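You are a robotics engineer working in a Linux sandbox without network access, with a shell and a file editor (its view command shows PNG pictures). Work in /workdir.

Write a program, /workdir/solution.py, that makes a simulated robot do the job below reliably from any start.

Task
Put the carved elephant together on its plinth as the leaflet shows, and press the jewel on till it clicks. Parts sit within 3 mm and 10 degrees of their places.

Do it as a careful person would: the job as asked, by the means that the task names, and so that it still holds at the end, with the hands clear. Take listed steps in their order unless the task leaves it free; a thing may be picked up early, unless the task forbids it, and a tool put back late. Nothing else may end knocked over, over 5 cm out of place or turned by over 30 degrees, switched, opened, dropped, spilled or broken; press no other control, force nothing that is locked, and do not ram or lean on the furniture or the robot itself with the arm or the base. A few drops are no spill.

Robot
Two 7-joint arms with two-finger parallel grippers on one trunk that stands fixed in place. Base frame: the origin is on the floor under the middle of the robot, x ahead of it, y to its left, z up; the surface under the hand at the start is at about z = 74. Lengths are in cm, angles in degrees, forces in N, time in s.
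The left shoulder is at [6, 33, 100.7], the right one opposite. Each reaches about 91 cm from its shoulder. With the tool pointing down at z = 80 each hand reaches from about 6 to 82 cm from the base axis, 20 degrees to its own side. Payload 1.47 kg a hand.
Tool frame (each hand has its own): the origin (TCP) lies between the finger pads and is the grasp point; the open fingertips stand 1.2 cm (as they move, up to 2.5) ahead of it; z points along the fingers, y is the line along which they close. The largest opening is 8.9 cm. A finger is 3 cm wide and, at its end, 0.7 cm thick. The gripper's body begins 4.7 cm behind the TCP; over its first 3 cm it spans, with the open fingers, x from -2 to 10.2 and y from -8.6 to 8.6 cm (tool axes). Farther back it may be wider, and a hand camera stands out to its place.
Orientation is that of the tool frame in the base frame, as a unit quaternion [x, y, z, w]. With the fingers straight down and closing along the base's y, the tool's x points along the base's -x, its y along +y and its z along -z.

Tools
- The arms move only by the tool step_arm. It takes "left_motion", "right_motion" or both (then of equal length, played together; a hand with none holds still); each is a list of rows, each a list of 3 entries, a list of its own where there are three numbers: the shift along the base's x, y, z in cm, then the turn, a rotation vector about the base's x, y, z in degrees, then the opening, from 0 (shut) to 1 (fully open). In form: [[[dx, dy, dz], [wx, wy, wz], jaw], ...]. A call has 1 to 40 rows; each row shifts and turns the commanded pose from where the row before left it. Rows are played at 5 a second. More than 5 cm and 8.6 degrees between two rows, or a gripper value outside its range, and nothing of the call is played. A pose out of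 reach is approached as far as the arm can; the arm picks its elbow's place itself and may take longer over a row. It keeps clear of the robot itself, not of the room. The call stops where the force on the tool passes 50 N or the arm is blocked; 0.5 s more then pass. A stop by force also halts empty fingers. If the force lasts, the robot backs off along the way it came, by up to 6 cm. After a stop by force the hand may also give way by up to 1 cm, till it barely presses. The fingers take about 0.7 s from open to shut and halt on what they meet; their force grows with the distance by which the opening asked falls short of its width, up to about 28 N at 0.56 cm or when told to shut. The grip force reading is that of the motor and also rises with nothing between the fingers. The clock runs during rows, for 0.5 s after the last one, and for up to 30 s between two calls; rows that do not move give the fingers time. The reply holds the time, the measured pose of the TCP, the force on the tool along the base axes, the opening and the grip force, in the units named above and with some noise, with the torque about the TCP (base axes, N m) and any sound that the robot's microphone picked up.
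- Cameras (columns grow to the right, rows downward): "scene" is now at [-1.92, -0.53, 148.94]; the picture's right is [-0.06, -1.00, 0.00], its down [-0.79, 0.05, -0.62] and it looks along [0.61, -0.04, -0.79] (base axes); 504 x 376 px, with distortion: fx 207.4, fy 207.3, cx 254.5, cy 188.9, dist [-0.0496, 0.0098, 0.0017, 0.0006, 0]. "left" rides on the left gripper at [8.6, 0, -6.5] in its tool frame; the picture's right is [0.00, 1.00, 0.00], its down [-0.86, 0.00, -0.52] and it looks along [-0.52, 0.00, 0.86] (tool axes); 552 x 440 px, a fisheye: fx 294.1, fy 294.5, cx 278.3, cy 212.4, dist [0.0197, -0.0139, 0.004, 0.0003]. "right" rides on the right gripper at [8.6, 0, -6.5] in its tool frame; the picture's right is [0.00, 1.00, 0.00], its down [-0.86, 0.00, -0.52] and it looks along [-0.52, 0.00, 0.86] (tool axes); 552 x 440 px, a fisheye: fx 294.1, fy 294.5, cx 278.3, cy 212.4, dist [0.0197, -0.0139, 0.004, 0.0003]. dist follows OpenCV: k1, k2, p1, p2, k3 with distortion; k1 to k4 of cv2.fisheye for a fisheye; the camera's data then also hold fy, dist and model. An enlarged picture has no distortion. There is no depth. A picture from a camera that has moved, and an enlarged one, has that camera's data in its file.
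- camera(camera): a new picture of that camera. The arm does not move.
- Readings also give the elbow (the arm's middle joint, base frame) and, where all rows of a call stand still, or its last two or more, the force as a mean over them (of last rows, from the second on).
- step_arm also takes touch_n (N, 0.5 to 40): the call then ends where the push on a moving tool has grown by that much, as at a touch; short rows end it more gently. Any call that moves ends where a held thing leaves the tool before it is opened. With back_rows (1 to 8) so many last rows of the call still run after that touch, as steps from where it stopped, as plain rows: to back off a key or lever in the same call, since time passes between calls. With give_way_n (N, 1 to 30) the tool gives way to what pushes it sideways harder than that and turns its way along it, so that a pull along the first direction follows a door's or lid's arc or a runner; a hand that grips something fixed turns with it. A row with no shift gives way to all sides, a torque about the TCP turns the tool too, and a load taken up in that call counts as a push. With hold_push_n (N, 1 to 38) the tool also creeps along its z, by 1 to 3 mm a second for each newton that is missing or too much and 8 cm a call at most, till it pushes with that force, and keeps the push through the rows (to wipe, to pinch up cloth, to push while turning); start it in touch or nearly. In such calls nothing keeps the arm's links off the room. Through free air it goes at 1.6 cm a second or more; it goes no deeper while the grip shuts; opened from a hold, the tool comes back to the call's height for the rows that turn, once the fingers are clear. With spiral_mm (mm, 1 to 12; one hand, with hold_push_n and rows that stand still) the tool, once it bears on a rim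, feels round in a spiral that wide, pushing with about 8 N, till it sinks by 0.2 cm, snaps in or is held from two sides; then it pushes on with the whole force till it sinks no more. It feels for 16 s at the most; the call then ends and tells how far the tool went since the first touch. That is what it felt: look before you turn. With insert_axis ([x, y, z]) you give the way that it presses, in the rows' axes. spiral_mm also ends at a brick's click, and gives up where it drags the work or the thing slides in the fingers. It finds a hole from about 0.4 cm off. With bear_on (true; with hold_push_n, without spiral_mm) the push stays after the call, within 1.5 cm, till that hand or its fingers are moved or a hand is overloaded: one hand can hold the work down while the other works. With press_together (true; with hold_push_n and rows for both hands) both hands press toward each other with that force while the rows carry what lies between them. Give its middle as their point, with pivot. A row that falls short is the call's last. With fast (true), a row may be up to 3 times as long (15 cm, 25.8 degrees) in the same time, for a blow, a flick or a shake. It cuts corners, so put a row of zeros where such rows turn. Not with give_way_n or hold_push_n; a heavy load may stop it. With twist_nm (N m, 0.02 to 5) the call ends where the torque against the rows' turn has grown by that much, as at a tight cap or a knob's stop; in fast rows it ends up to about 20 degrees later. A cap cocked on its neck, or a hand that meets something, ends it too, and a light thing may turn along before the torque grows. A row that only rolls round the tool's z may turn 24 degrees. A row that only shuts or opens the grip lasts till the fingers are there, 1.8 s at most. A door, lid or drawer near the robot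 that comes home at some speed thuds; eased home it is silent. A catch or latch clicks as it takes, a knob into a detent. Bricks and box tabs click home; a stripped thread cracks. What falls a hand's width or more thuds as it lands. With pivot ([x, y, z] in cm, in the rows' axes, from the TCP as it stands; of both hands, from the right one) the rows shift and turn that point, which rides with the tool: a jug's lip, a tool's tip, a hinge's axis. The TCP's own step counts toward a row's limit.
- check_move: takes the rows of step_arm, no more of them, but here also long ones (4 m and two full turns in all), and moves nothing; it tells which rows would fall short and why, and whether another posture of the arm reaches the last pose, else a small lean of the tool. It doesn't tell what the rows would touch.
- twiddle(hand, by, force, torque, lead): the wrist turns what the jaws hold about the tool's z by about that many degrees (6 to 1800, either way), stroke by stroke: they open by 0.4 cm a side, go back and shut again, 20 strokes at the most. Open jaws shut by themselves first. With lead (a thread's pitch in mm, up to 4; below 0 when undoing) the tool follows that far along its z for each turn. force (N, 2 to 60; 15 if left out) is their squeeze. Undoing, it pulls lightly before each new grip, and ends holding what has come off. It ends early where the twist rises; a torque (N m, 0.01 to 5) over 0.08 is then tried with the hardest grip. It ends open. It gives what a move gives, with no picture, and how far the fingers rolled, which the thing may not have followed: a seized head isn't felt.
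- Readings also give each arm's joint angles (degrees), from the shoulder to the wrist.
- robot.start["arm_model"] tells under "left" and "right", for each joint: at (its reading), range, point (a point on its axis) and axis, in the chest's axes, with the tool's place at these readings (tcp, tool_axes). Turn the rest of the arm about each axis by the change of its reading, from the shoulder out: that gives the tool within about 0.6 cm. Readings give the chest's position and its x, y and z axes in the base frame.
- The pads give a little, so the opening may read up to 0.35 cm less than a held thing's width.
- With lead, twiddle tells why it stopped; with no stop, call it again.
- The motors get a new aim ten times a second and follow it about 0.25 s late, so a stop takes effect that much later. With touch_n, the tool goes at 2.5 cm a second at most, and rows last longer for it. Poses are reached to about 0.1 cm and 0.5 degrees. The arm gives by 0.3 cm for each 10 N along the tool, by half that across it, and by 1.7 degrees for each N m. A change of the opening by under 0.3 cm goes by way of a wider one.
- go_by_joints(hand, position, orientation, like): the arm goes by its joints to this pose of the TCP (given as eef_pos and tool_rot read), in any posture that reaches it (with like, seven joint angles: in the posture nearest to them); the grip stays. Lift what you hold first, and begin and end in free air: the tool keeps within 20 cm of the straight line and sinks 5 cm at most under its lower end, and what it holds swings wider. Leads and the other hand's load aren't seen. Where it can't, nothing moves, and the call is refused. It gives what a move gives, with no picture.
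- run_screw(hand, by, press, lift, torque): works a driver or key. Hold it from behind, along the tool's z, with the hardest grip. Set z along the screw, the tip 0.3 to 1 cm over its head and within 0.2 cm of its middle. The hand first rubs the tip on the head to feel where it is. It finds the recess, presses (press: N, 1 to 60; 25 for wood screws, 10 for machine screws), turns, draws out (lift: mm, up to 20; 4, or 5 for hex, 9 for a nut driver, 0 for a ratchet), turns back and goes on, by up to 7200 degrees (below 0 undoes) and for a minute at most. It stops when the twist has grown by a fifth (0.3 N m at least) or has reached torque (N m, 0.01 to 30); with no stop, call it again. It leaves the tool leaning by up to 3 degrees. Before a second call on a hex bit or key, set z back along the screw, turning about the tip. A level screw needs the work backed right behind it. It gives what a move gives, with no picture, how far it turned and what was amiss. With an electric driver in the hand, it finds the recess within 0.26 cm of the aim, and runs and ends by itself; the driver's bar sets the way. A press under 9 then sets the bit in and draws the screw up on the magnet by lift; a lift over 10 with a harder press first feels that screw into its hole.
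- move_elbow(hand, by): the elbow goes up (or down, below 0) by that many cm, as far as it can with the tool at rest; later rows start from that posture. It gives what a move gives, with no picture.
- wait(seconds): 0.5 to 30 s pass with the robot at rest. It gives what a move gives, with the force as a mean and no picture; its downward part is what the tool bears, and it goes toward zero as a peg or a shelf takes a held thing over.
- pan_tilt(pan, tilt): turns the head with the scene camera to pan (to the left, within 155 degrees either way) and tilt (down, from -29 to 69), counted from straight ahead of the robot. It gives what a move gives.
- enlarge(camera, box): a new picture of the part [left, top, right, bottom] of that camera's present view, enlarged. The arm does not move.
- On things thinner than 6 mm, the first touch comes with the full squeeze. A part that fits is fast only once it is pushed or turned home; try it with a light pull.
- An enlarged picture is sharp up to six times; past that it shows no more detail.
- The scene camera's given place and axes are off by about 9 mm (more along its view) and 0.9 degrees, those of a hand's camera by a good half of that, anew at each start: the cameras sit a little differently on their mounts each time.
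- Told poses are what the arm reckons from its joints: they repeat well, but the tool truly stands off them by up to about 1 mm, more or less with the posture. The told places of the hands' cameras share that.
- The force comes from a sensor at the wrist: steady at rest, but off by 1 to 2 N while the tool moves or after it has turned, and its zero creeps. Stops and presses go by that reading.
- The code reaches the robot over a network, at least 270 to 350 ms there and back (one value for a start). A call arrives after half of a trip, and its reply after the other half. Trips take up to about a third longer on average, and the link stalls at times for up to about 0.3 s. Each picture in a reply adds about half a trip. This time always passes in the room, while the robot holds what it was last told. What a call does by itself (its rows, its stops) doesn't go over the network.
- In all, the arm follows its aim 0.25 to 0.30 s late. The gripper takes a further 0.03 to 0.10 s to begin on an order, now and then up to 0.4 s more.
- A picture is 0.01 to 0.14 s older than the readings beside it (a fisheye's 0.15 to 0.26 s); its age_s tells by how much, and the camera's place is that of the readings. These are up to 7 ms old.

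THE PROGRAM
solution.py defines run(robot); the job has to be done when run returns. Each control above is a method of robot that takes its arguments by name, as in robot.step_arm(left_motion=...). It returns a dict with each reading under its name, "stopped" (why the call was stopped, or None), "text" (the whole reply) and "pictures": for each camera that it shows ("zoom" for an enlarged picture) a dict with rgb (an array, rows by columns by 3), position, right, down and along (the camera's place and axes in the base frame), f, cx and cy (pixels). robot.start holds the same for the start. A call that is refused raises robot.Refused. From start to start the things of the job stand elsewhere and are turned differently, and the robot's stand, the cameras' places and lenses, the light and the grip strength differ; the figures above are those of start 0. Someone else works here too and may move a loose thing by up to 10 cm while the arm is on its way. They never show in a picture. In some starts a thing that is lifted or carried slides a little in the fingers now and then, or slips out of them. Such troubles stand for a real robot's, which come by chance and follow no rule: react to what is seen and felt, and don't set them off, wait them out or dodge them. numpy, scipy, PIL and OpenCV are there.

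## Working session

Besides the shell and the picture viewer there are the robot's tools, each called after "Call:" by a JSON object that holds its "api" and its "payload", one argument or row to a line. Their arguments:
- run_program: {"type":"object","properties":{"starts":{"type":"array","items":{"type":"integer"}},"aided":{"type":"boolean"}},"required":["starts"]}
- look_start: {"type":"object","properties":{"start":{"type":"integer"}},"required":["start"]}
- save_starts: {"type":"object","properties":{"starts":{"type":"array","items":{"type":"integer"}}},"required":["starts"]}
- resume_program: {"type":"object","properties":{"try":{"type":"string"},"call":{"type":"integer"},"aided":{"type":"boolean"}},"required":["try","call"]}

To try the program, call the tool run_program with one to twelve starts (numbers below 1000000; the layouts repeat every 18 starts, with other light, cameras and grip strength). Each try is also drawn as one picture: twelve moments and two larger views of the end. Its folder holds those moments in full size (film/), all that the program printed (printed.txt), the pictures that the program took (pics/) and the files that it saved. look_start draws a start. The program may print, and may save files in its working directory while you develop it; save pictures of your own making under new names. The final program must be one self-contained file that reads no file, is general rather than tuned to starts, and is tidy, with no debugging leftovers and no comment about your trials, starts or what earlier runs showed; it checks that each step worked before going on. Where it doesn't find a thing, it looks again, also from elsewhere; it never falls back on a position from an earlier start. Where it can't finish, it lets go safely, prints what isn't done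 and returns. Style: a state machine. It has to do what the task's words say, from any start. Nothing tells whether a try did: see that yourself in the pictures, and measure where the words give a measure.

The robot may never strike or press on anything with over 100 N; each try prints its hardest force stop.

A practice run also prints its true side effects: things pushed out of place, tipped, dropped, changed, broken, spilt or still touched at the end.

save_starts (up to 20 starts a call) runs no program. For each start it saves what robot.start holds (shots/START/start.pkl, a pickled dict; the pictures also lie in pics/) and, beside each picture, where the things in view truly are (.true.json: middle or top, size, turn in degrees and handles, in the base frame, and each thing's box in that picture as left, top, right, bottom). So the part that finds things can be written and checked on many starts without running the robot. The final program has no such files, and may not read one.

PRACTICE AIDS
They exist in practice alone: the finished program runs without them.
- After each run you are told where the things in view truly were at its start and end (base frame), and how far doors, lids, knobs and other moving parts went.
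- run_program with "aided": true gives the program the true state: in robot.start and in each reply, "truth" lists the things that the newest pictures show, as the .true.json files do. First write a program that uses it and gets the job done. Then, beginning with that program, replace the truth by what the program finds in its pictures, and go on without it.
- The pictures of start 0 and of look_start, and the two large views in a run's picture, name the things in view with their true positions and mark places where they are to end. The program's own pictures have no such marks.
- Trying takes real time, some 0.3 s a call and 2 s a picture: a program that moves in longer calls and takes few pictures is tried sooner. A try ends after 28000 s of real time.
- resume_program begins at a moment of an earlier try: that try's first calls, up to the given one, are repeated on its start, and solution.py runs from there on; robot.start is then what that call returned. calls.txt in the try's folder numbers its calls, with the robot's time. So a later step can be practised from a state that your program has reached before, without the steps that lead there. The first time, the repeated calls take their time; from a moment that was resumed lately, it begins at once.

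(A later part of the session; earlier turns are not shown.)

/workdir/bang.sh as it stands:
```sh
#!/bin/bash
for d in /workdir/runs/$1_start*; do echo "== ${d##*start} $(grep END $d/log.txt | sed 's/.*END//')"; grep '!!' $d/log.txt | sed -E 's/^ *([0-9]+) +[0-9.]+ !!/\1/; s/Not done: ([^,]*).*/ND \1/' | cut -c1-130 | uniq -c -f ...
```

Call:
{"api": "run_program", "payload": {
  "starts": [238,244,235,236,240,245,246,250],
  "aided": true
}}

```text
start 238: the program ran to its end; ended at 2756 s after 1179 calls; force stops 0; side effects: none; picture: runs/039_start238/film.png
truly, at the start (base frame, cm): oval plinth middle [62.8, -5.8, 74.9], turned -81.0 degrees; elephant leg middle [80.4, 36.0, 77.2], turned 68.0 degrees; elephant leg middle [46.9, 18.1, 77.2], turned -100.0 degrees; elephant leg middle [47.4, 23.2, 77.2], turned 44.0 degrees; elephant leg middle [65.9, 10.8, 77.2], turned 100.0 degrees; elephant body middle [62.3, 23.6, 78.0], turned -105.0 degrees; elephant head middle [74.0, -22.5, 77.0], turned -104.0 degrees; elephant ear middle [60.2, -27.6, 78.1], turned 94.0 degrees; elephant ear middle [60.7, -34.1, 78.1], turned 94.0 degrees; elephant tail middle [68.9, -11.0, 75.1], turned 179.0 degrees; wooden tusk middle [83.0, -33.5, 75.7], turned -64.0 degrees; wooden tusk middle [87.5, -31.3, 75.7], turned -64.0 degrees; saddle middle [50.1, -1.9, 76.2], turned 55.0 degrees; lotus cup middle [49.7, -17.5, 75.5], turned -54.0 degrees; flame jewel middle [52.2, -23.7, 75.7], turned 28.0 degrees; ear holder middle [60.7, -34.2, 76.6], turned -86.0 degrees
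truly, at the end (base frame, cm): oval plinth middle [62.8, -5.8, 74.9], turned -81.0 degrees; elephant leg middle [60.8, -3.1, 78.0], turned -87.0 degrees; elephant leg middle [64.7, -8.6, 78.0], turned -75.0 degrees; elephant leg middle [61.8, -9.1, 78.0], turned 24.0 degrees; elephant leg middle [63.8, -2.7, 78.0], turned 110.0 degrees; elephant body middle [62.4, -4.0, 84.3], turned 99.0 degrees; elephant head middle [74.0, -22.5, 77.0], turned -104.0 degrees; elephant ear middle [60.2, -27.6, 78.1], turned 94.0 degrees; elephant ear middle [60.7, -34.1, 78.1], turned 94.0 degrees; elephant tail middle [54.7, -18.6, 74.5], turned 145.0 degrees; wooden tusk middle [83.0, -33.5, 75.7], turned -64.0 degrees; wooden tusk middle [87.5, -31.3, 75.7], turned -64.0 degrees; saddle middle [59.9, -2.3, 85.2], turned 55.0 degrees; lotus cup middle [49.7, -17.5, 75.5], turned -54.0 degrees; flame jewel middle [52.2, -23.7, 75.7], turned 28.0 degrees
Not done: saddle, head, left tusk, right tusk, left ear, right ear, tail, cup, jewel

start 244: the program ran to its end; ended at 1051 s after 421 calls; force stops 0; side effects: none; picture: runs/039_start244/film.png
truly, at the start (base frame, cm): oval plinth middle [68.1, -1.1, 74.9], turned 96.0 degrees; elephant leg middle [83.8, 24.6, 77.2], turned 174.0 degrees; elephant leg middle [43.4, -1.0, 77.2], turned 162.0 degrees; elephant leg middle [72.9, 25.3, 75.2], turned -89.0 degrees; elephant leg middle [72.4, 17.3, 77.2], turned 70.0 degrees; elephant body middle [53.6, 31.4, 77.9], turned 69.0 degrees; elephant head middle [70.0, -18.2, 77.0], turned -64.0 degrees; elephant ear middle [55.6, -18.6, 78.1], turned 104.0 degrees; elephant ear middle [57.1, -25.0, 78.1], turned 104.0 degrees; elephant tail middle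 [63.9, -32.3, 75.1], turned -12.0 degrees; wooden tusk middle [79.7, -36.8, 75.7], turned -67.0 degrees; wooden tusk middle [84.3, -34.8, 75.7], turned -67.0 degrees; saddle middle [46.4, 13.8, 76.2], turned 68.0 degrees; lotus cup middle [54.5, 4.2, 75.5], turned -125.0 degrees; flame jewel middle [45.1, -29.5, 75.7], turned 133.0 degrees; ear holder middle [57.1, -25.0, 76.6], turned -76.0 degrees
truly, at the end (base frame, cm): oval plinth middle [68.1, -1.1, 74.9], turned 96.0 degrees; elephant leg middle [68.0, 0.3, 77.0], turned -152.0 degrees; elephant leg middle [70.0, -3.9, 78.0], turned -29.0 degrees; elephant leg middle [69.3, 2.0, 78.0], turned 137.0 degrees; elephant leg middle [66.9, -4.3, 78.0], turned 91.0 degrees; elephant body middle [53.6, 31.4, 77.9], turned 69.0 degrees; elephant head middle [70.0, -18.2, 77.0], turned -64.0 degrees; elephant ear middle [55.6, -18.6, 78.1], turned 104.0 degrees; elephant ear middle [57.1, -25.0, 78.1], turned 104.0 degrees; elephant tail middle [63.9, -32.3, 75.1], turned -12.0 degrees; wooden tusk middle [79.7, -36.8, 75.7], turned -67.0 degrees; wooden tusk middle [84.3, -34.8, 75.7], turned -67.0 degrees; saddle middle [46.4, 13.8, 76.2], turned 68.0 degrees; lotus cup middle [54.5, 4.2, 75.5], turned -125.0 degrees; flame jewel middle [45.1, -29.5, 75.7], turned 133.0 degrees; ear holder middle [57.1, -25.0, 76.6], turned -76.0 degrees
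Not done: leg 4, body, saddle, head, left tusk, right tusk, left ear, right ear, tail, cup

start 235: the program ran to its end; ended at 2721 s after 1159 calls; force stops 0; side effects: none; picture: runs/039_start235/film.png
truly, at the start (base frame, cm): oval plinth middle [65.5, -5.4, 74.9], turned 179.0 degrees; elephant leg middle [57.3, 17.0, 77.2], turned -148.0 degrees; elephant leg middle [60.5, 11.0, 77.2], turned 15.0 degrees; elephant leg middle [79.2, 27.2, 77.2], turned -46.0 degrees; elephant leg middle [41.8, -8.5, 77.2], turned 78.0 degrees; elephant body middle [51.9, 30.5, 77.9], turned 93.0 degrees; elephant head middle [67.8, -18.0, 77.0], turned -82.0 degrees; elephant ear middle [49.7, -19.6, 78.1], turned 122.0 degrees; elephant ear middle [53.3, -25.2, 78.1], turned 122.0 degrees; elephant tail middle [85.7, -39.0, 74.5], turned 45.0 degrees; wooden tusk middle [65.9, -41.4, 75.7], turned -102.0 degrees; wooden tusk middle [70.8, -42.4, 75.7], turned -102.0 degrees; saddle middle [42.8, -0.5, 76.2], turned -119.0 degrees; lotus cup middle [49.2, 11.4, 75.5], turned 28.0 degrees; flame jewel middle [51.5, -4.1, 75.7], turned -93.0 degrees; leg holder middle [69.0, 23.0, 75.0], turned -90.0 degrees
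truly, at the end (base frame, cm): oval plinth middle [65.5, -5.4, 74.9], turned 179.0 degrees; elephant leg middle [68.5, -3.9, 78.0], turned -104.0 degrees; elephant leg middle [62.4, -6.8, 78.0], turned -2.0 degrees; elephant leg middle [62.5, -3.8, 78.0], turned -123.0 degrees; elephant leg middle [68.4, -6.9, 78.0], turned 166.0 degrees; elephant body middle [63.5, -5.4, 84.3], turned 178.0 degrees; elephant head middle [67.8, -18.0, 77.0], turned -82.0 degrees; elephant ear middle [49.7, -19.6, 78.1], turned 122.0 degrees; elephant ear middle [53.3, -25.2, 78.1], turned 122.0 degrees; elephant tail middle [85.7, -39.0, 74.5], turned 45.0 degrees; wooden tusk middle [65.9, -41.4, 75.7], turned -102.0 degrees; wooden tusk middle [70.8, -42.4, 75.7], turned -102.0 degrees; saddle middle [60.5, -4.6, 83.7], turned -179.0 degrees; lotus cup middle [49.2, 11.4, 75.5], turned 28.0 degrees; flame jewel middle [69.9, -31.5, 75.7], turned -78.0 degrees; ear holder middle [53.2, -25.2, 76.6], turned -58.0 degrees
Not done: saddle, head, left tusk, right tusk, left ear, right ear, tail, cup, jewel

start 236: the program ran to its end; ended at 751 s after 367 calls; force stops 0; side effects: none; picture: runs/039_start236/film.png
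truly, at the start (base frame, cm): oval plinth middle [54.4, -8.0, 74.9], turned -176.0 degrees; elephant leg middle [51.4, 24.8, 77.2], turned -9.0 degrees; elephant leg middle [72.1, 11.0, 77.2], turned 140.0 degrees; elephant leg middle [40.0, 13.2, 77.2], turned 0.0 degrees; elephant leg middle [42.3, 3.9, 77.2], turned -92.0 degrees; elephant body middle [51.4, 11.0, 77.9], turned 92.0 degrees; elephant head middle [61.1, -28.8, 77.0], turned -78.0 degrees; elephant ear middle [43.5, -28.0, 78.1], turned 97.0 degrees; elephant ear middle [44.3, -34.6, 78.1], turned 97.0 degrees; elephant tail middle [37.4, -46.8, 74.5], turned 178.0 degrees; wooden tusk middle [57.1, -49.2, 75.7], turned -81.0 degrees; wooden tusk middle [62.0, -48.4, 75.7], turned -81.0 degrees; saddle middle [38.6, -7.6, 76.2], turned 5.0 degrees; lotus cup middle [33.8, -18.2, 75.5], turned -40.0 degrees; flame jewel middle [34.1, -31.9, 75.7], turned 178.0 degrees; ear holder middle [44.2, -34.6, 76.6], turned -83.0 degrees
truly, at the end (base frame, cm): oval plinth middle [54.4, -8.0, 74.9], turned -176.0 degrees; elephant leg middle [53.8, 16.2, 76.5], turned -130.0 degrees; elephant leg middle [51.6, -9.8, 78.0], turned 69.0 degrees; elephant leg middle [57.5, -9.4, 78.0], turned -57.0 degrees; elephant leg middle [57.3, -6.3, 78.0], turned 32.0 degrees; elephant body middle [51.4, 11.0, 78.0], turned 93.0 degrees; elephant head middle [61.1, -28.8, 77.0], turned -78.0 degrees; elephant ear middle [43.5, -28.0, 78.1], turned 97.0 degrees; elephant ear middle [44.3, -34.6, 78.1], turned 97.0 degrees; elephant tail middle [37.4, -46.8, 74.5], turned 178.0 degrees; wooden tusk middle [57.1, -49.2, 75.7], turned -81.0 degrees; wooden tusk middle [62.0, -48.4, 75.7], turned -81.0 degrees;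 saddle middle [38.6, -7.6, 76.2], turned 5.0 degrees; lotus cup middle [33.8, -18.2, 75.5], turned -40.0 degrees; flame jewel middle [34.1, -31.9, 75.7], turned 178.0 degrees; ear holder middle [44.2, -34.6, 76.6], turned -83.0 degrees
Not done: leg 4, body, saddle, head, left tusk, right tusk, left ear, right ear, tail, cup

start 240: the program ran to its end; ended at 3708 s after 1281 calls; force stops 0; side effects: elephant head on the floor; picture: runs/039_start240/film.png
truly, at the start (base frame, cm): oval plinth middle [46.3, -4.0, 74.9], turned 177.0 degrees; elephant leg middle [41.1, 10.7, 77.2], turned -137.0 degrees; elephant leg middle [35.1, 12.6, 77.2], turned 49.0 degrees; elephant leg middle [52.3, 31.0, 77.2], turned 161.0 degrees; elephant leg middle [59.2, -8.6, 77.2], turned 69.0 degrees; elephant body middle [49.7, 11.8, 78.0], turned -91.0 degrees; elephant head middle [62.2, -30.8, 77.0], turned -89.0 degrees; elephant ear middle [47.2, -30.4, 78.1], turned 97.0 degrees; elephant ear middle [48.0, -36.9, 78.1], turned 97.0 degrees; elephant tail middle [64.3, -12.2, 74.5], turned 141.0 degrees; wooden tusk middle [64.2, -41.4, 75.7], turned -81.0 degrees; wooden tusk middle [69.1, -40.6, 75.7], turned -81.0 degrees; saddle middle [31.8, 4.9, 76.2], turned -23.0 degrees; lotus cup middle [34.5, -13.9, 75.5], turned 20.0 degrees; flame jewel middle [38.3, -34.3, 75.7], turned 153.0 degrees; ear holder middle [47.9, -36.9, 76.6], turned -83.0 degrees
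truly, at the end (base frame, cm): oval plinth middle [46.3, -4.0, 74.9], turned 177.0 degrees; elephant leg middle [49.3, -2.7, 78.0], turned -36.0 degrees; elephant leg middle [49.2, -5.7, 78.0], turned 136.0 degrees; elephant leg middle [43.2, -5.3, 78.0], turned -127.0 degrees; elephant leg middle [40.4, -2.9, 77.0], turned 111.0 degrees; elephant body middle [44.4, -3.9, 84.3], turned 176.0 degrees; elephant head middle [-15.9, 47.1, 2.2], turned 96.0 degrees; elephant ear middle [47.2, -30.4, 78.1], turned 97.0 degrees; elephant ear middle [48.0, -36.9, 78.1], turned 97.0 degrees; elephant tail middle [64.3, -12.2, 74.5], turned 141.0 degrees; wooden tusk middle [64.2, -41.4, 75.7], turned -81.0 degrees; wooden tusk middle [69.1, -40.6, 75.7], turned -81.0 degrees; saddle middle [46.3, -4.1, 85.1], turned -3.0 degrees; lotus cup middle [34.7, -15.0, 75.5], turned 28.0 degrees; flame jewel middle [38.3, -34.3, 75.7], turned 153.0 degrees; ear holder middle [47.9, -36.9, 76.6], turned -83.0 degrees
Not done: head, left tusk, right tusk, left ear, right ear, tail, cup, jewel

start 245: the program ran to its end; ended at 2247 s after 1234 calls; force stops 0; side effects: elephant leg on the floor; picture: runs/039_start245/film.png
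truly, at the start (base frame, cm): oval plinth middle [61.2, -16.7, 74.9], turned -173.0 degrees; elephant leg middle [55.4, 25.2, 77.2], turned 171.0 degrees; elephant leg middle [64.2, 27.4, 77.2], turned -164.0 degrees; elephant leg middle [48.4, -6.3, 77.2], turned 108.0 degrees; elephant leg middle [63.6, -2.2, 77.2], turned 16.0 degrees; elephant body middle [41.7, 18.3, 77.9], turned 145.0 degrees; elephant head middle [65.7, -35.0, 77.0], turned -82.0 degrees; elephant ear middle [54.0, -37.3, 78.1], turned 90.0 degrees; elephant ear middle [54.0, -43.9, 78.1], turned 90.0 degrees; elephant tail middle [59.9, -29.6, 74.5], turned 92.0 degrees; wooden tusk middle [72.0, -48.0, 75.7], turned -73.0 degrees; wooden tusk middle [76.8, -46.6, 75.7], turned -73.0 degrees; saddle middle [53.6, 6.1, 76.2], turned 9.0 degrees; lotus cup middle [38.1, -24.6, 75.5], turned -148.0 degrees; flame jewel middle [38.8, 6.1, 75.7], turned 106.0 degrees; ear holder middle [53.9, -43.9, 76.6], turned -90.0 degrees
truly, at the end (base frame, cm): oval plinth middle [61.2, -16.7, 74.9], turned -173.0 degrees; elephant leg middle [64.0, -14.8, 78.0], turned 179.0 degrees; elephant leg middle [58.4, -18.6, 78.0], turned -141.0 degrees; elephant leg middle [64.3, -17.8, 78.0], turned -34.0 degrees; elephant leg middle [66.7, -47.4, 1.2], turned 68.0 degrees; elephant body middle [41.7, 18.3, 77.9], turned 145.0 degrees; elephant head middle [65.7, -35.0, 77.0], turned -82.0 degrees; elephant ear middle [54.0, -37.3, 78.1], turned 90.0 degrees; elephant ear middle [54.0, -43.9, 78.1], turned 90.0 degrees; elephant tail middle [59.9, -29.6, 74.5], turned 92.0 degrees; wooden tusk middle [72.0, -48.0, 75.7], turned -73.0 degrees; wooden tusk middle [76.8, -46.6, 75.7], turned -73.0 degrees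; saddle middle [53.6, 6.1, 76.2], turned 9.0 degrees; lotus cup middle [38.1, -24.6, 75.5], turned -148.0 degrees; flame jewel middle [38.8, 6.1, 75.7], turned 106.0 degrees
Not done: leg 4, body, saddle, head, left tusk, right tusk, left ear, right ear, tail, cup

start 246: the program ran to its end; ended at 2403 s after 1154 calls; force stops 0; side effects: none; picture: runs/039_start246/film.png
truly, at the start (base frame, cm): oval plinth middle [51.1, -2.2, 74.9], turned -86.0 degrees; elephant leg middle [52.8, 22.0, 77.2], turned 33.0 degrees; elephant leg middle [62.3, 6.8, 77.2], turned 5.0 degrees; elephant leg middle [62.2, -5.0, 77.2], turned -92.0 degrees; elephant leg middle [37.0, 0.7, 77.2], turned 18.0 degrees; elephant body middle [59.2, 38.0, 77.9], turned -177.0 degrees; elephant head middle [58.7, -23.1, 77.0], turned -77.0 degrees; elephant ear middle [44.7, -21.2, 78.1], turned 66.0 degrees; elephant ear middle [42.0, -27.2, 78.1], turned 66.0 degrees; elephant tail middle [54.4, -18.2, 74.5], turned -33.0 degrees; wooden tusk middle [69.3, -34.8, 75.7], turned -115.0 degrees; wooden tusk middle [73.8, -36.9, 75.7], turned -115.0 degrees; saddle middle [33.7, 7.9, 76.2], turned 125.0 degrees; lotus cup middle [43.2, 24.7, 75.5], turned 37.0 degrees; flame jewel middle [65.2, -23.2, 75.7], turned 128.0 degrees; ear holder middle [42.0, -27.2, 76.6], turned -114.0 degrees
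truly, at the end (base frame, cm): oval plinth middle [51.1, -2.2, 74.9], turned -86.0 degrees; elephant leg middle [49.8, -5.3, 78.0], turned 112.0 degrees; elephant leg middle [52.4, 0.9, 78.0], turned -21.0 degrees; elephant leg middle [49.4, 0.7, 78.0], turned 58.0 degrees; elephant leg middle [52.8, -5.1, 78.0], turned 22.0 degrees; elephant body middle [50.9, -0.3, 84.3], turned 94.0 degrees; elephant head middle [58.7, -23.1, 77.0], turned -77.0 degrees; elephant ear middle [44.7, -21.2, 78.1], turned 66.0 degrees; elephant ear middle [42.0, -27.2, 78.1], turned 66.0 degrees; elephant tail middle [54.4, -18.2, 74.5], turned -33.0 degrees; wooden tusk middle [69.3, -34.8, 75.7], turned -115.0 degrees; wooden tusk middle [73.8, -36.9, 75.7], turned -115.0 degrees; saddle middle [51.5, 2.6, 83.8], turned -72.0 degrees; lotus cup middle [43.2, 24.7, 75.5], turned 37.0 degrees; flame jewel middle [65.2, -23.2, 75.7], turned 128.0 degrees; ear holder middle [42.0, -27.2, 76.6], turned -114.0 degrees
Not done: saddle, head, left tusk, right tusk, left ear, right ear, tail, cup, jewel

start 250: the program ran to its end; ended at 1623 s after 871 calls; force stops 0; side effects: elephant leg on the floor; picture: runs/039_start250/film.png
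truly, at the start (base frame, cm): oval plinth middle [53.6, 1.1, 74.9], turned -130.0 degrees; elephant leg middle [61.7, 14.2, 77.2], turned -98.0 degrees; elephant leg middle [87.5, 26.1, 77.2], turned -102.0 degrees; elephant leg middle [41.5, 21.9, 77.2], turned 150.0 degrees; elephant leg middle [61.4, 30.5, 77.2], turned -50.0 degrees; elephant body middle [53.8, 31.7, 77.9], turned 95.0 degrees; elephant head middle [67.8, -24.5, 77.0], turned -72.0 degrees; elephant ear middle [58.8, -24.4, 78.1], turned 90.0 degrees; elephant ear middle [58.8, -31.0, 78.1], turned 90.0 degrees; elephant tail middle [43.9, -40.6, 74.5], turned -42.0 degrees; wooden tusk middle [74.6, -36.3, 75.7], turned -80.0 degrees; wooden tusk middle [79.5, -35.5, 75.7], turned -80.0 degrees; saddle middle [54.9, 17.7, 76.2], turned -156.0 degrees; lotus cup middle [47.4, -13.4, 75.5], turned 23.0 degrees; flame jewel middle [53.1, -13.7, 75.7], turned -1.0 degrees; ear holder middle [58.7, -31.0, 76.6], turned -90.0 degrees
truly, at the end (base frame, cm): oval plinth middle [53.8, 0.9, 74.9], turned -130.0 degrees; elephant leg middle [63.3, 14.9, 75.2], turned -126.0 degrees; elephant leg middle [26.8, 5.0, 1.2], turned -81.0 degrees; elephant leg middle [56.9, 2.2, 78.0], turned 39.0 degrees; elephant leg middle [53.0, -2.4, 78.0], turned 134.0 degrees; elephant body middle [45.6, 5.4, 76.6], turned -132.0 degrees; elephant head middle [67.8, -24.5, 77.0], turned -72.0 degrees; elephant ear middle [58.8, -24.4, 78.1], turned 90.0 degrees; elephant ear middle [58.8, -31.0, 78.1], turned 90.0 degrees; elephant tail middle [43.9, -40.6, 74.5], turned -42.0 degrees; wooden tusk middle [74.6, -36.3, 75.7], turned -80.0 degrees; wooden tusk middle [79.5, -35.5, 75.7], turned -80.0 degrees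; saddle middle [55.5, 18.9, 76.2], turned -152.0 degrees; lotus cup middle [47.4, -13.4, 75.5], turned 23.0 degrees; flame jewel middle [53.1, -13.7, 75.7], turned -1.0 degrees; ear holder middle [58.7, -31.0, 76.6], turned -90.0 degrees
Not done: body, saddle, head, left tusk, right tusk, left ear, right ear, tail, cup, jewel
```

```bash
cd /workdir; ./bang.sh 039 | grep -v "dropped for test" | cut -c1-100; echo; for f in runs/02[5-9]_start*/log.txt runs/03[0-8]_start*/log.txt; do grep -B1 "slipped out" $f | awk -v r=$(echo $f | cut -c6-17) '/go_b|step/{s=$0} /slipped out/{match(s,/(go_b|step) . \[[^]]*\]/); print $(NF-5), substr(s,RSTART,RLENGTH)}'; done | sed -E 's/\.[0-9]*//g; s/ +/ /g' | paste -sd';'
```

```text
== 235  real 3864 cpu 1122
263 body: the part is not where it was
326 TEST SLIP saddle at [62.3  -4.45 92.83] plinth dist 3
343 saddle: the part is not where it was
6x 405 saddle: the part is not in sight
771 saddle: the part is not where it was
2x 830 saddle: the part is not in sight
918 saddle: the part is not where it was
4x 978 saddle: the part is not in sight
1159 ND saddle
== 236  real 1382 cpu 366
156 TEST SLIP leg 3 at [55.57 17.46 83.58] plinth dist 26
170 leg 3: neither hand can get at the part
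16x 232 leg 4: neither hand can get at the part
367 ND leg 4
== 238  real 3831 cpu 1108
310 TEST SLIP saddle at [60.78 -6.26 93.24] plinth dist 2
5x 370 saddle: the part is not in sight
642 saddle: the part is not where it was
5x 708 saddle: the part is not in sight
1004 saddle: the part is not where it was
3x 1062 saddle: the part is not in sight
1179 ND saddle
== 240  real 5320 cpu 2018
242 TEST SLIP body at [48.21  2.04 88.53] plinth dist 6
337 TEST SLIP saddle at [46.69 -3.23 93.33] plinth dist 1
432 TEST SLIP head at [37.9  -5.49 92.82] plinth dist 8
5x 498 head: the part is not in sight
803 head: the part is not where it was
9x 856 head: the part is not in sight
1281 ND head
== 244  real 1946 cpu 556
163 TEST SLIP leg 3 at [67.84  9.83 85.39] plinth dist 11
236 TEST SLIP leg 4 at [65.84  2.99 84.49] plinth dist 5
15x 252 leg 4: neither hand can get at the part
421 ND leg 4
== 245  real 2678 cpu 576
3x 2 survey: stopped (right hand): the arm was blocked; the commanded pose is now the measured one
8 survey: stopped (right hand): the arm was blocked (forearm on something outside); the commanded po
2x 10 survey: stopped (right hand): the arm was blocked; the commanded pose is now the measured one
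14 survey: stopped (right hand): the arm was blocked (forearm on something outside); the commanded p
16 survey: stopped (right hand): the arm was blocked; the commanded pose is now the measured one
172 TEST SLIP leg 3 at [ 57.35 -18.32  84.78] plinth dist 4
3x 189 leg 3: the part is not where it was
288 leg 4: the part is not where it was
15x 351 leg 4: the part is not in sight
1234 ND leg 4
== 246  real 3274 cpu 915
156 TEST SLIP leg 3 at [53.66  0.3  85.11] plinth dist 4
182 leg 3: the fingers slid off the part
204 leg 3: the leg slipped out of the fingers
278 TEST SLIP leg 4 at [52.29 16.43 82.42] plinth dist 19
378 saddle: the part is not where it was
401 TEST SLIP saddle at [52.52  0.36 93.12] plinth dist 3
467 saddle: the part is not in sight
485 saddle: the part is not where it was
6x 545 saddle: the part is not in sight
862 saddle: the part is not where it was
5x 920 saddle: the part is not in sight
1153 ND saddle
== 250  real 2508 cpu 500
240 body: the part is not where it was
262 TEST SLIP body at [53.79 -0.37 90.24] plinth dist 1
4x 315 body: it is not in its seat
533 body: the plinth is not in sight
552 body: the body slipped out of the fingers
3x 625 body: it is not in its seat
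787 body: the body slipped out of the fingers
3x 789 body: the right arm has no free way
863 body: it is not in its seat
871 body: the plinth is not in sight
871 ND body

tail step l [63 31 84];ear step r [ 57 -29 93];tail step l [47 -7 77];tusk step r [66 -1 95];ear step r [ 38 -16 87];head step r [ 77 -25 84];leg step r [45 13 91];head step r [ 62 -29 84];tusk step r [ 79 -37 85];leg step l [42 -5 84];cup step r [ 53 -16 88];ear step r [ 57 -21 80];tail step l [60 0 92];tail step l [52 -3 83];ear step r [ 45 -26 86];tail step r [ 61 -45 83];tail step r [ 69 -15 95];head step r [ 62 -29 84]
```

```bash
cd /workdir; ls src; wc -l src/*.py; sed -n 1,60p runs/039_start245/log.txt | cut -c1-400
```

```text
10_math.py
20_models.py
25_kinds.py
30_vision.py
35_search.py
40_arm.py
50_world.py
60_rig.py
70_eyes.py
80_job.py
   247 src/10_math.py
   157 src/20_models.py
   102 src/25_kinds.py
   237 src/30_vision.py
   165 src/35_search.py
   237 src/40_arm.py
   436 src/50_world.py
   138 src/60_rig.py
   342 src/70_eyes.py
   623 src/80_job.py
  2684 total
   0    0.0 SURVEY survey (real 0 cpu 0)
   1    3.8     go_b l [ 41.18  25.15 115.87] F [-0.4, 0.7, -2.0] w 8.88 q [-40 -26  37 104  16  98  -1] dq 2 
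   2    5.6     go_b r [ 52.57 -36.95 110.84] F [-0.3, -0.6, 0.3] w 8.88 q [  87  -34  -70   99  -29   88 -138] dq 138 stopped (right hand): the arm was blocked; the commanded pose is now the measured one
   2    5.6 !! survey: stopped (right hand): the arm was blocked; the commanded pose is now the measured one
   2    5.6 RECOVER survey (real 3 cpu 0)
   2    5.6 SURVEY survey (real 3 cpu 0)
   3    6.7     go_b l [ 41.17  25.1  115.9 ] F [-0.3, 0.6, -1.6] w 8.88 q [-37 -26  35 104  15  98   0] dq 1 
   4    7.9     go_b r [ 52.46 -36.9  110.99] F [0.4, -0.6, -0.1] w 8.88 q [  86  -34  -69  100  -29   87 -137] dq 137 stopped (right hand): the arm was blocked; the commanded pose is now the measured one
   4    7.9 !! survey: stopped (right hand): the arm was blocked; the commanded pose is now the measured one
   4    7.9 RECOVER survey (real 4 cpu 0)
   4    7.9 SURVEY survey (real 4 cpu 0)
   5    9.0     go_b l [ 41.18  25.11 115.89] F [-0.1, 0.8, -1.9] w 8.88 q [-40 -26  37 104  16  98  -1] dq 2 
   6   10.3     go_b r [ 52.04 -36.97 111.74] F [0.7, -0.5, -0.2] w 8.88 q [  84  -34  -67  100  -28   88 -135] dq 135 stopped (right hand): the arm was blocked; the commanded pose is now the measured one
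   6   10.3 !! survey: stopped (right hand): the arm was blocked; the commanded pose is now the measured one
   6   10.3 RECOVER survey (real 6 cpu 0)
   6   10.3 SURVEY survey (real 6 cpu 0)
   7   11.3     go_b l [ 41.17  25.12 115.89] F [-0.2, 0.7, -1.7] w 8.88 q [-38 -26  36 104  15  98   0] dq 0 
   8   12.7     go_b r [ 51.67 -36.89 112.26] F [0.7, -0.8, -0.4] w 8.88 q [  82  -34  -66  100  -28   88 -133] dq 133 stopped (right hand): the arm was blocked (forearm on something outside); the commanded pose is now the measured one
   8   12.7 !! survey: stopped (right hand): the arm was blocked (forearm on something outside); the commanded pose is now the measured one
   8   12.7 RECOVER survey (real 7 cpu 0)
   8   12.7 SURVEY survey (real 7 cpu 0)
   9   13.7     go_b l [ 41.18  25.17 115.87] F [-0.1, 0.6, -2.0] w 8.88 q [-40 -26  37 104  16  98  -1] dq 2 
  10   15.0     go_b r [ 51.41 -36.85 112.68] F [0.9, -0.4, -0.2] w 8.88 q [  81  -34  -65  100  -28   88 -132] dq 132 stopped (right hand): the arm was blocked; the commanded pose is now the measured one
  10   15.0 !! survey: stopped (right hand): the arm was blocked; the commanded pose is now the measured one
  10   15.0 RECOVER survey (real 9 cpu 0)
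  10   15.0 SURVEY survey (real 9 cpu 0)
  11   16.1     go_b l [ 41.16  25.14 115.88] F [-0.2, 0.4, -1.8] w 8.88 q [-38 -26  36 104  15  98   0] dq 0 
  12   17.4     go_b r [ 51.22 -36.81 113.06] F [0.3, -0.6, 0.2] w 8.88 q [  80  -34  -64  100  -27   88 -131] dq 131 stopped (right hand): the arm was blocked; the commanded pose is now the measured one
  12   17.4 !! survey: stopped (right hand): the arm was blocked; the commanded pose is now the measured one
  12   17.4 RECOVER survey (real 10 cpu 0)
  12   17.4 SURVEY survey (real 10 cpu 0)
  13   18.4     go_b l [ 41.18  25.17 115.86] F [-0.2, 0.8, -1.9] w 8.88 q [-39 -26  37 104  16  98  -1] dq 1 
  14   19.7     go_b r [ 50.78 -36.75 113.63] F [0.8, -0.9, 0.0] w 8.88 q [  79  -34  -62  100  -26   88 -128] dq 128 stopped (right hand): the arm was blocked (forearm on something outside); the commanded pose is now the measured one
  14   19.7 !! survey: stopped (right hand): the arm was blocked (forearm on something outside); the commanded pose is now the measured one
  14   19.7 RECOVER survey (real 11 cpu 0)
  14   19.7 SURVEY survey (real 11 cpu 0)
  15   20.8     go_b l [ 41.15  25.14 115.89] F [-0.3, 0.9, -2.1] w 8.88 q [-37 -26  35 104  15  98   0] dq 1 
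  16   22.9     go_b r [ 50.12 -36.76 114.59] F [0.8, -0.7, 0.1] w 8.88 q [  73  -32  -59  101  -23   87 -127] dq 127 stopped (right hand): the arm was blocked; the commanded pose is now the measured one
  16   22.9 !! survey: stopped (right hand): the arm was blocked; the commanded pose is now the measured one
  16   22.9 RECOVER survey (real 13 cpu 0)
  16   22.9 SURVEY survey (real 13 cpu 0)
  17   24.0     go_b l [ 41.17  25.11 115.88] F [-0.1, 0.5, -1.8] w 8.88 q [-39 -26  37 104  16  98  -1] dq 1 
  18   27.5     go_b r [ 41.15 -25.09 115.8 ] F [1.2, -2.5, -0.6] w 8.88 q [-40 -27  37 104  16  98  -1] dq 2 
  26   28.8   stock saddle 0.75 [53.  7.], body 0.85 [42. 20.], head 0.82 [ 66. -34.], leg 0.88 [64. 29.], leg 0.88 [64. -1.], leg 0.86 [48. -5.], leg 0.85 [55. 27.], jewel 0.92 [39.  7.], cup 0.88 [ 38. -23.], ear holder 0.96 [ 54. -43.], leg holder 0.93 [64. 14.], tusk rest 0.92 [ 75. -46.], tail 0.86 [ 60. -28.], ear 0.85 [ 54. -43.], ear 0.86 [ 54. -36.], tusk 0.83 [ 77. -45.], tusk 0.85 [ 72.
  26   28.8 CALIBRATE survey (real 101 cpu 27)
  33   63.5     go_b l [ 45.88  -0.11 104.5 ] F [0.2, 0.3, -0.8] w 8.88 q [ 29 -15  10 134  13  25 -24] dq 1 
  36   67.3     go_b l [57.17 -4.88 87.34] F [0.1, 0.3, -1.2] w 8.88 q [ 15  30  15 104  54  40 -12] dq 1 
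  39   74.0     go_b l [ 52.29 -17.04  86.61] F [-0.2, 0.1, -1.3] w 8.88 q [ 46  32   2 102 -48  21 -24] dq 1 
  42   81.0     go_b l [51.37 -9.34 86.64] F [-0.4, -0.8, 0.1] w 8.88 q [  14   25   30  114  -54   20 -143] dq 1 
  45   91.7     go_b l [ 60.25 -12.48  86.9 ] F [0.1, 0.3, -1.0] w 8.88 q [ 19  40  21  89  19  32 -65] dq 2 
  48  102.5     go_b l [ 41.15  25.11 115.93] F [0.0, 0.7, -1.4] w 8.88 q [-40 -27  37 104  16  98  -1] dq 2 
  49  104.9     go_b r [ 42.94 -16.77  99.99] F [1.7, -2.1, -0.3] w 8.88 q [ 14 -35  14 155 -12  29  66] dq 1 
  52  116.1     go_b r [ 51.76 -14.32  89.65] F [0.7, -1.3, 0.9] w 8.88 q [ 47   4 -14 131 -55  44 -11] dq 10 
  55  132.6     go_b r [ 58.57 -23.64  87.7 ] F [1.0, -1.8, -0.9] w 8.88 q [  3  10   4 125  22  31  72] dq 1 
  58  149.3     go_b r [ 44.94 -24.42  88.56] F [-0.3, 0.8, -1.1] w 8.88 q [ 26 -18 -19 158  72  22 138] dq 2 
  61  166.0     go_b r [ 54.32 -13.45  88.78] F [1.4, -2.5, -0.7] w 8.88 q [ 32  10  -7 122 -12  41  61] dq 4 
  64  183.2     go_b r [ 41.16 -25.09 115.92] F [1.1, -2.2, -0.2] w 8.88 q [-39 -27  37 104  16  98  -1] dq 1 
  64  183.2   cal table [ 31.02 -58.76  74.05   0.    -0.01   0.03] leaflet [ 73.2  -15.97  74.51  -0.01   1.44  -0.68] plinth [  61.16  -16.69   74.06   -0.04   -0.22 -172.71] true-est [ 0.04 -0.02 -0.06] yaw -173.0/-173 tilt 0
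  64  183.2   lens scene [ 0.   -0.08 -0.02 -0.05 -0.01  0.01] []
  64  183.2   lens left [-0.16 -0.2  -0.36  0.25 -0.52 -0.33] [[0.02, -0.02, -0.02], [0.01, 0.03, -0.06], [-0.04, -0.05, 0.05], [0.05, -0.0, -0.01], [-0.03, 0.04, 0.03]]
```

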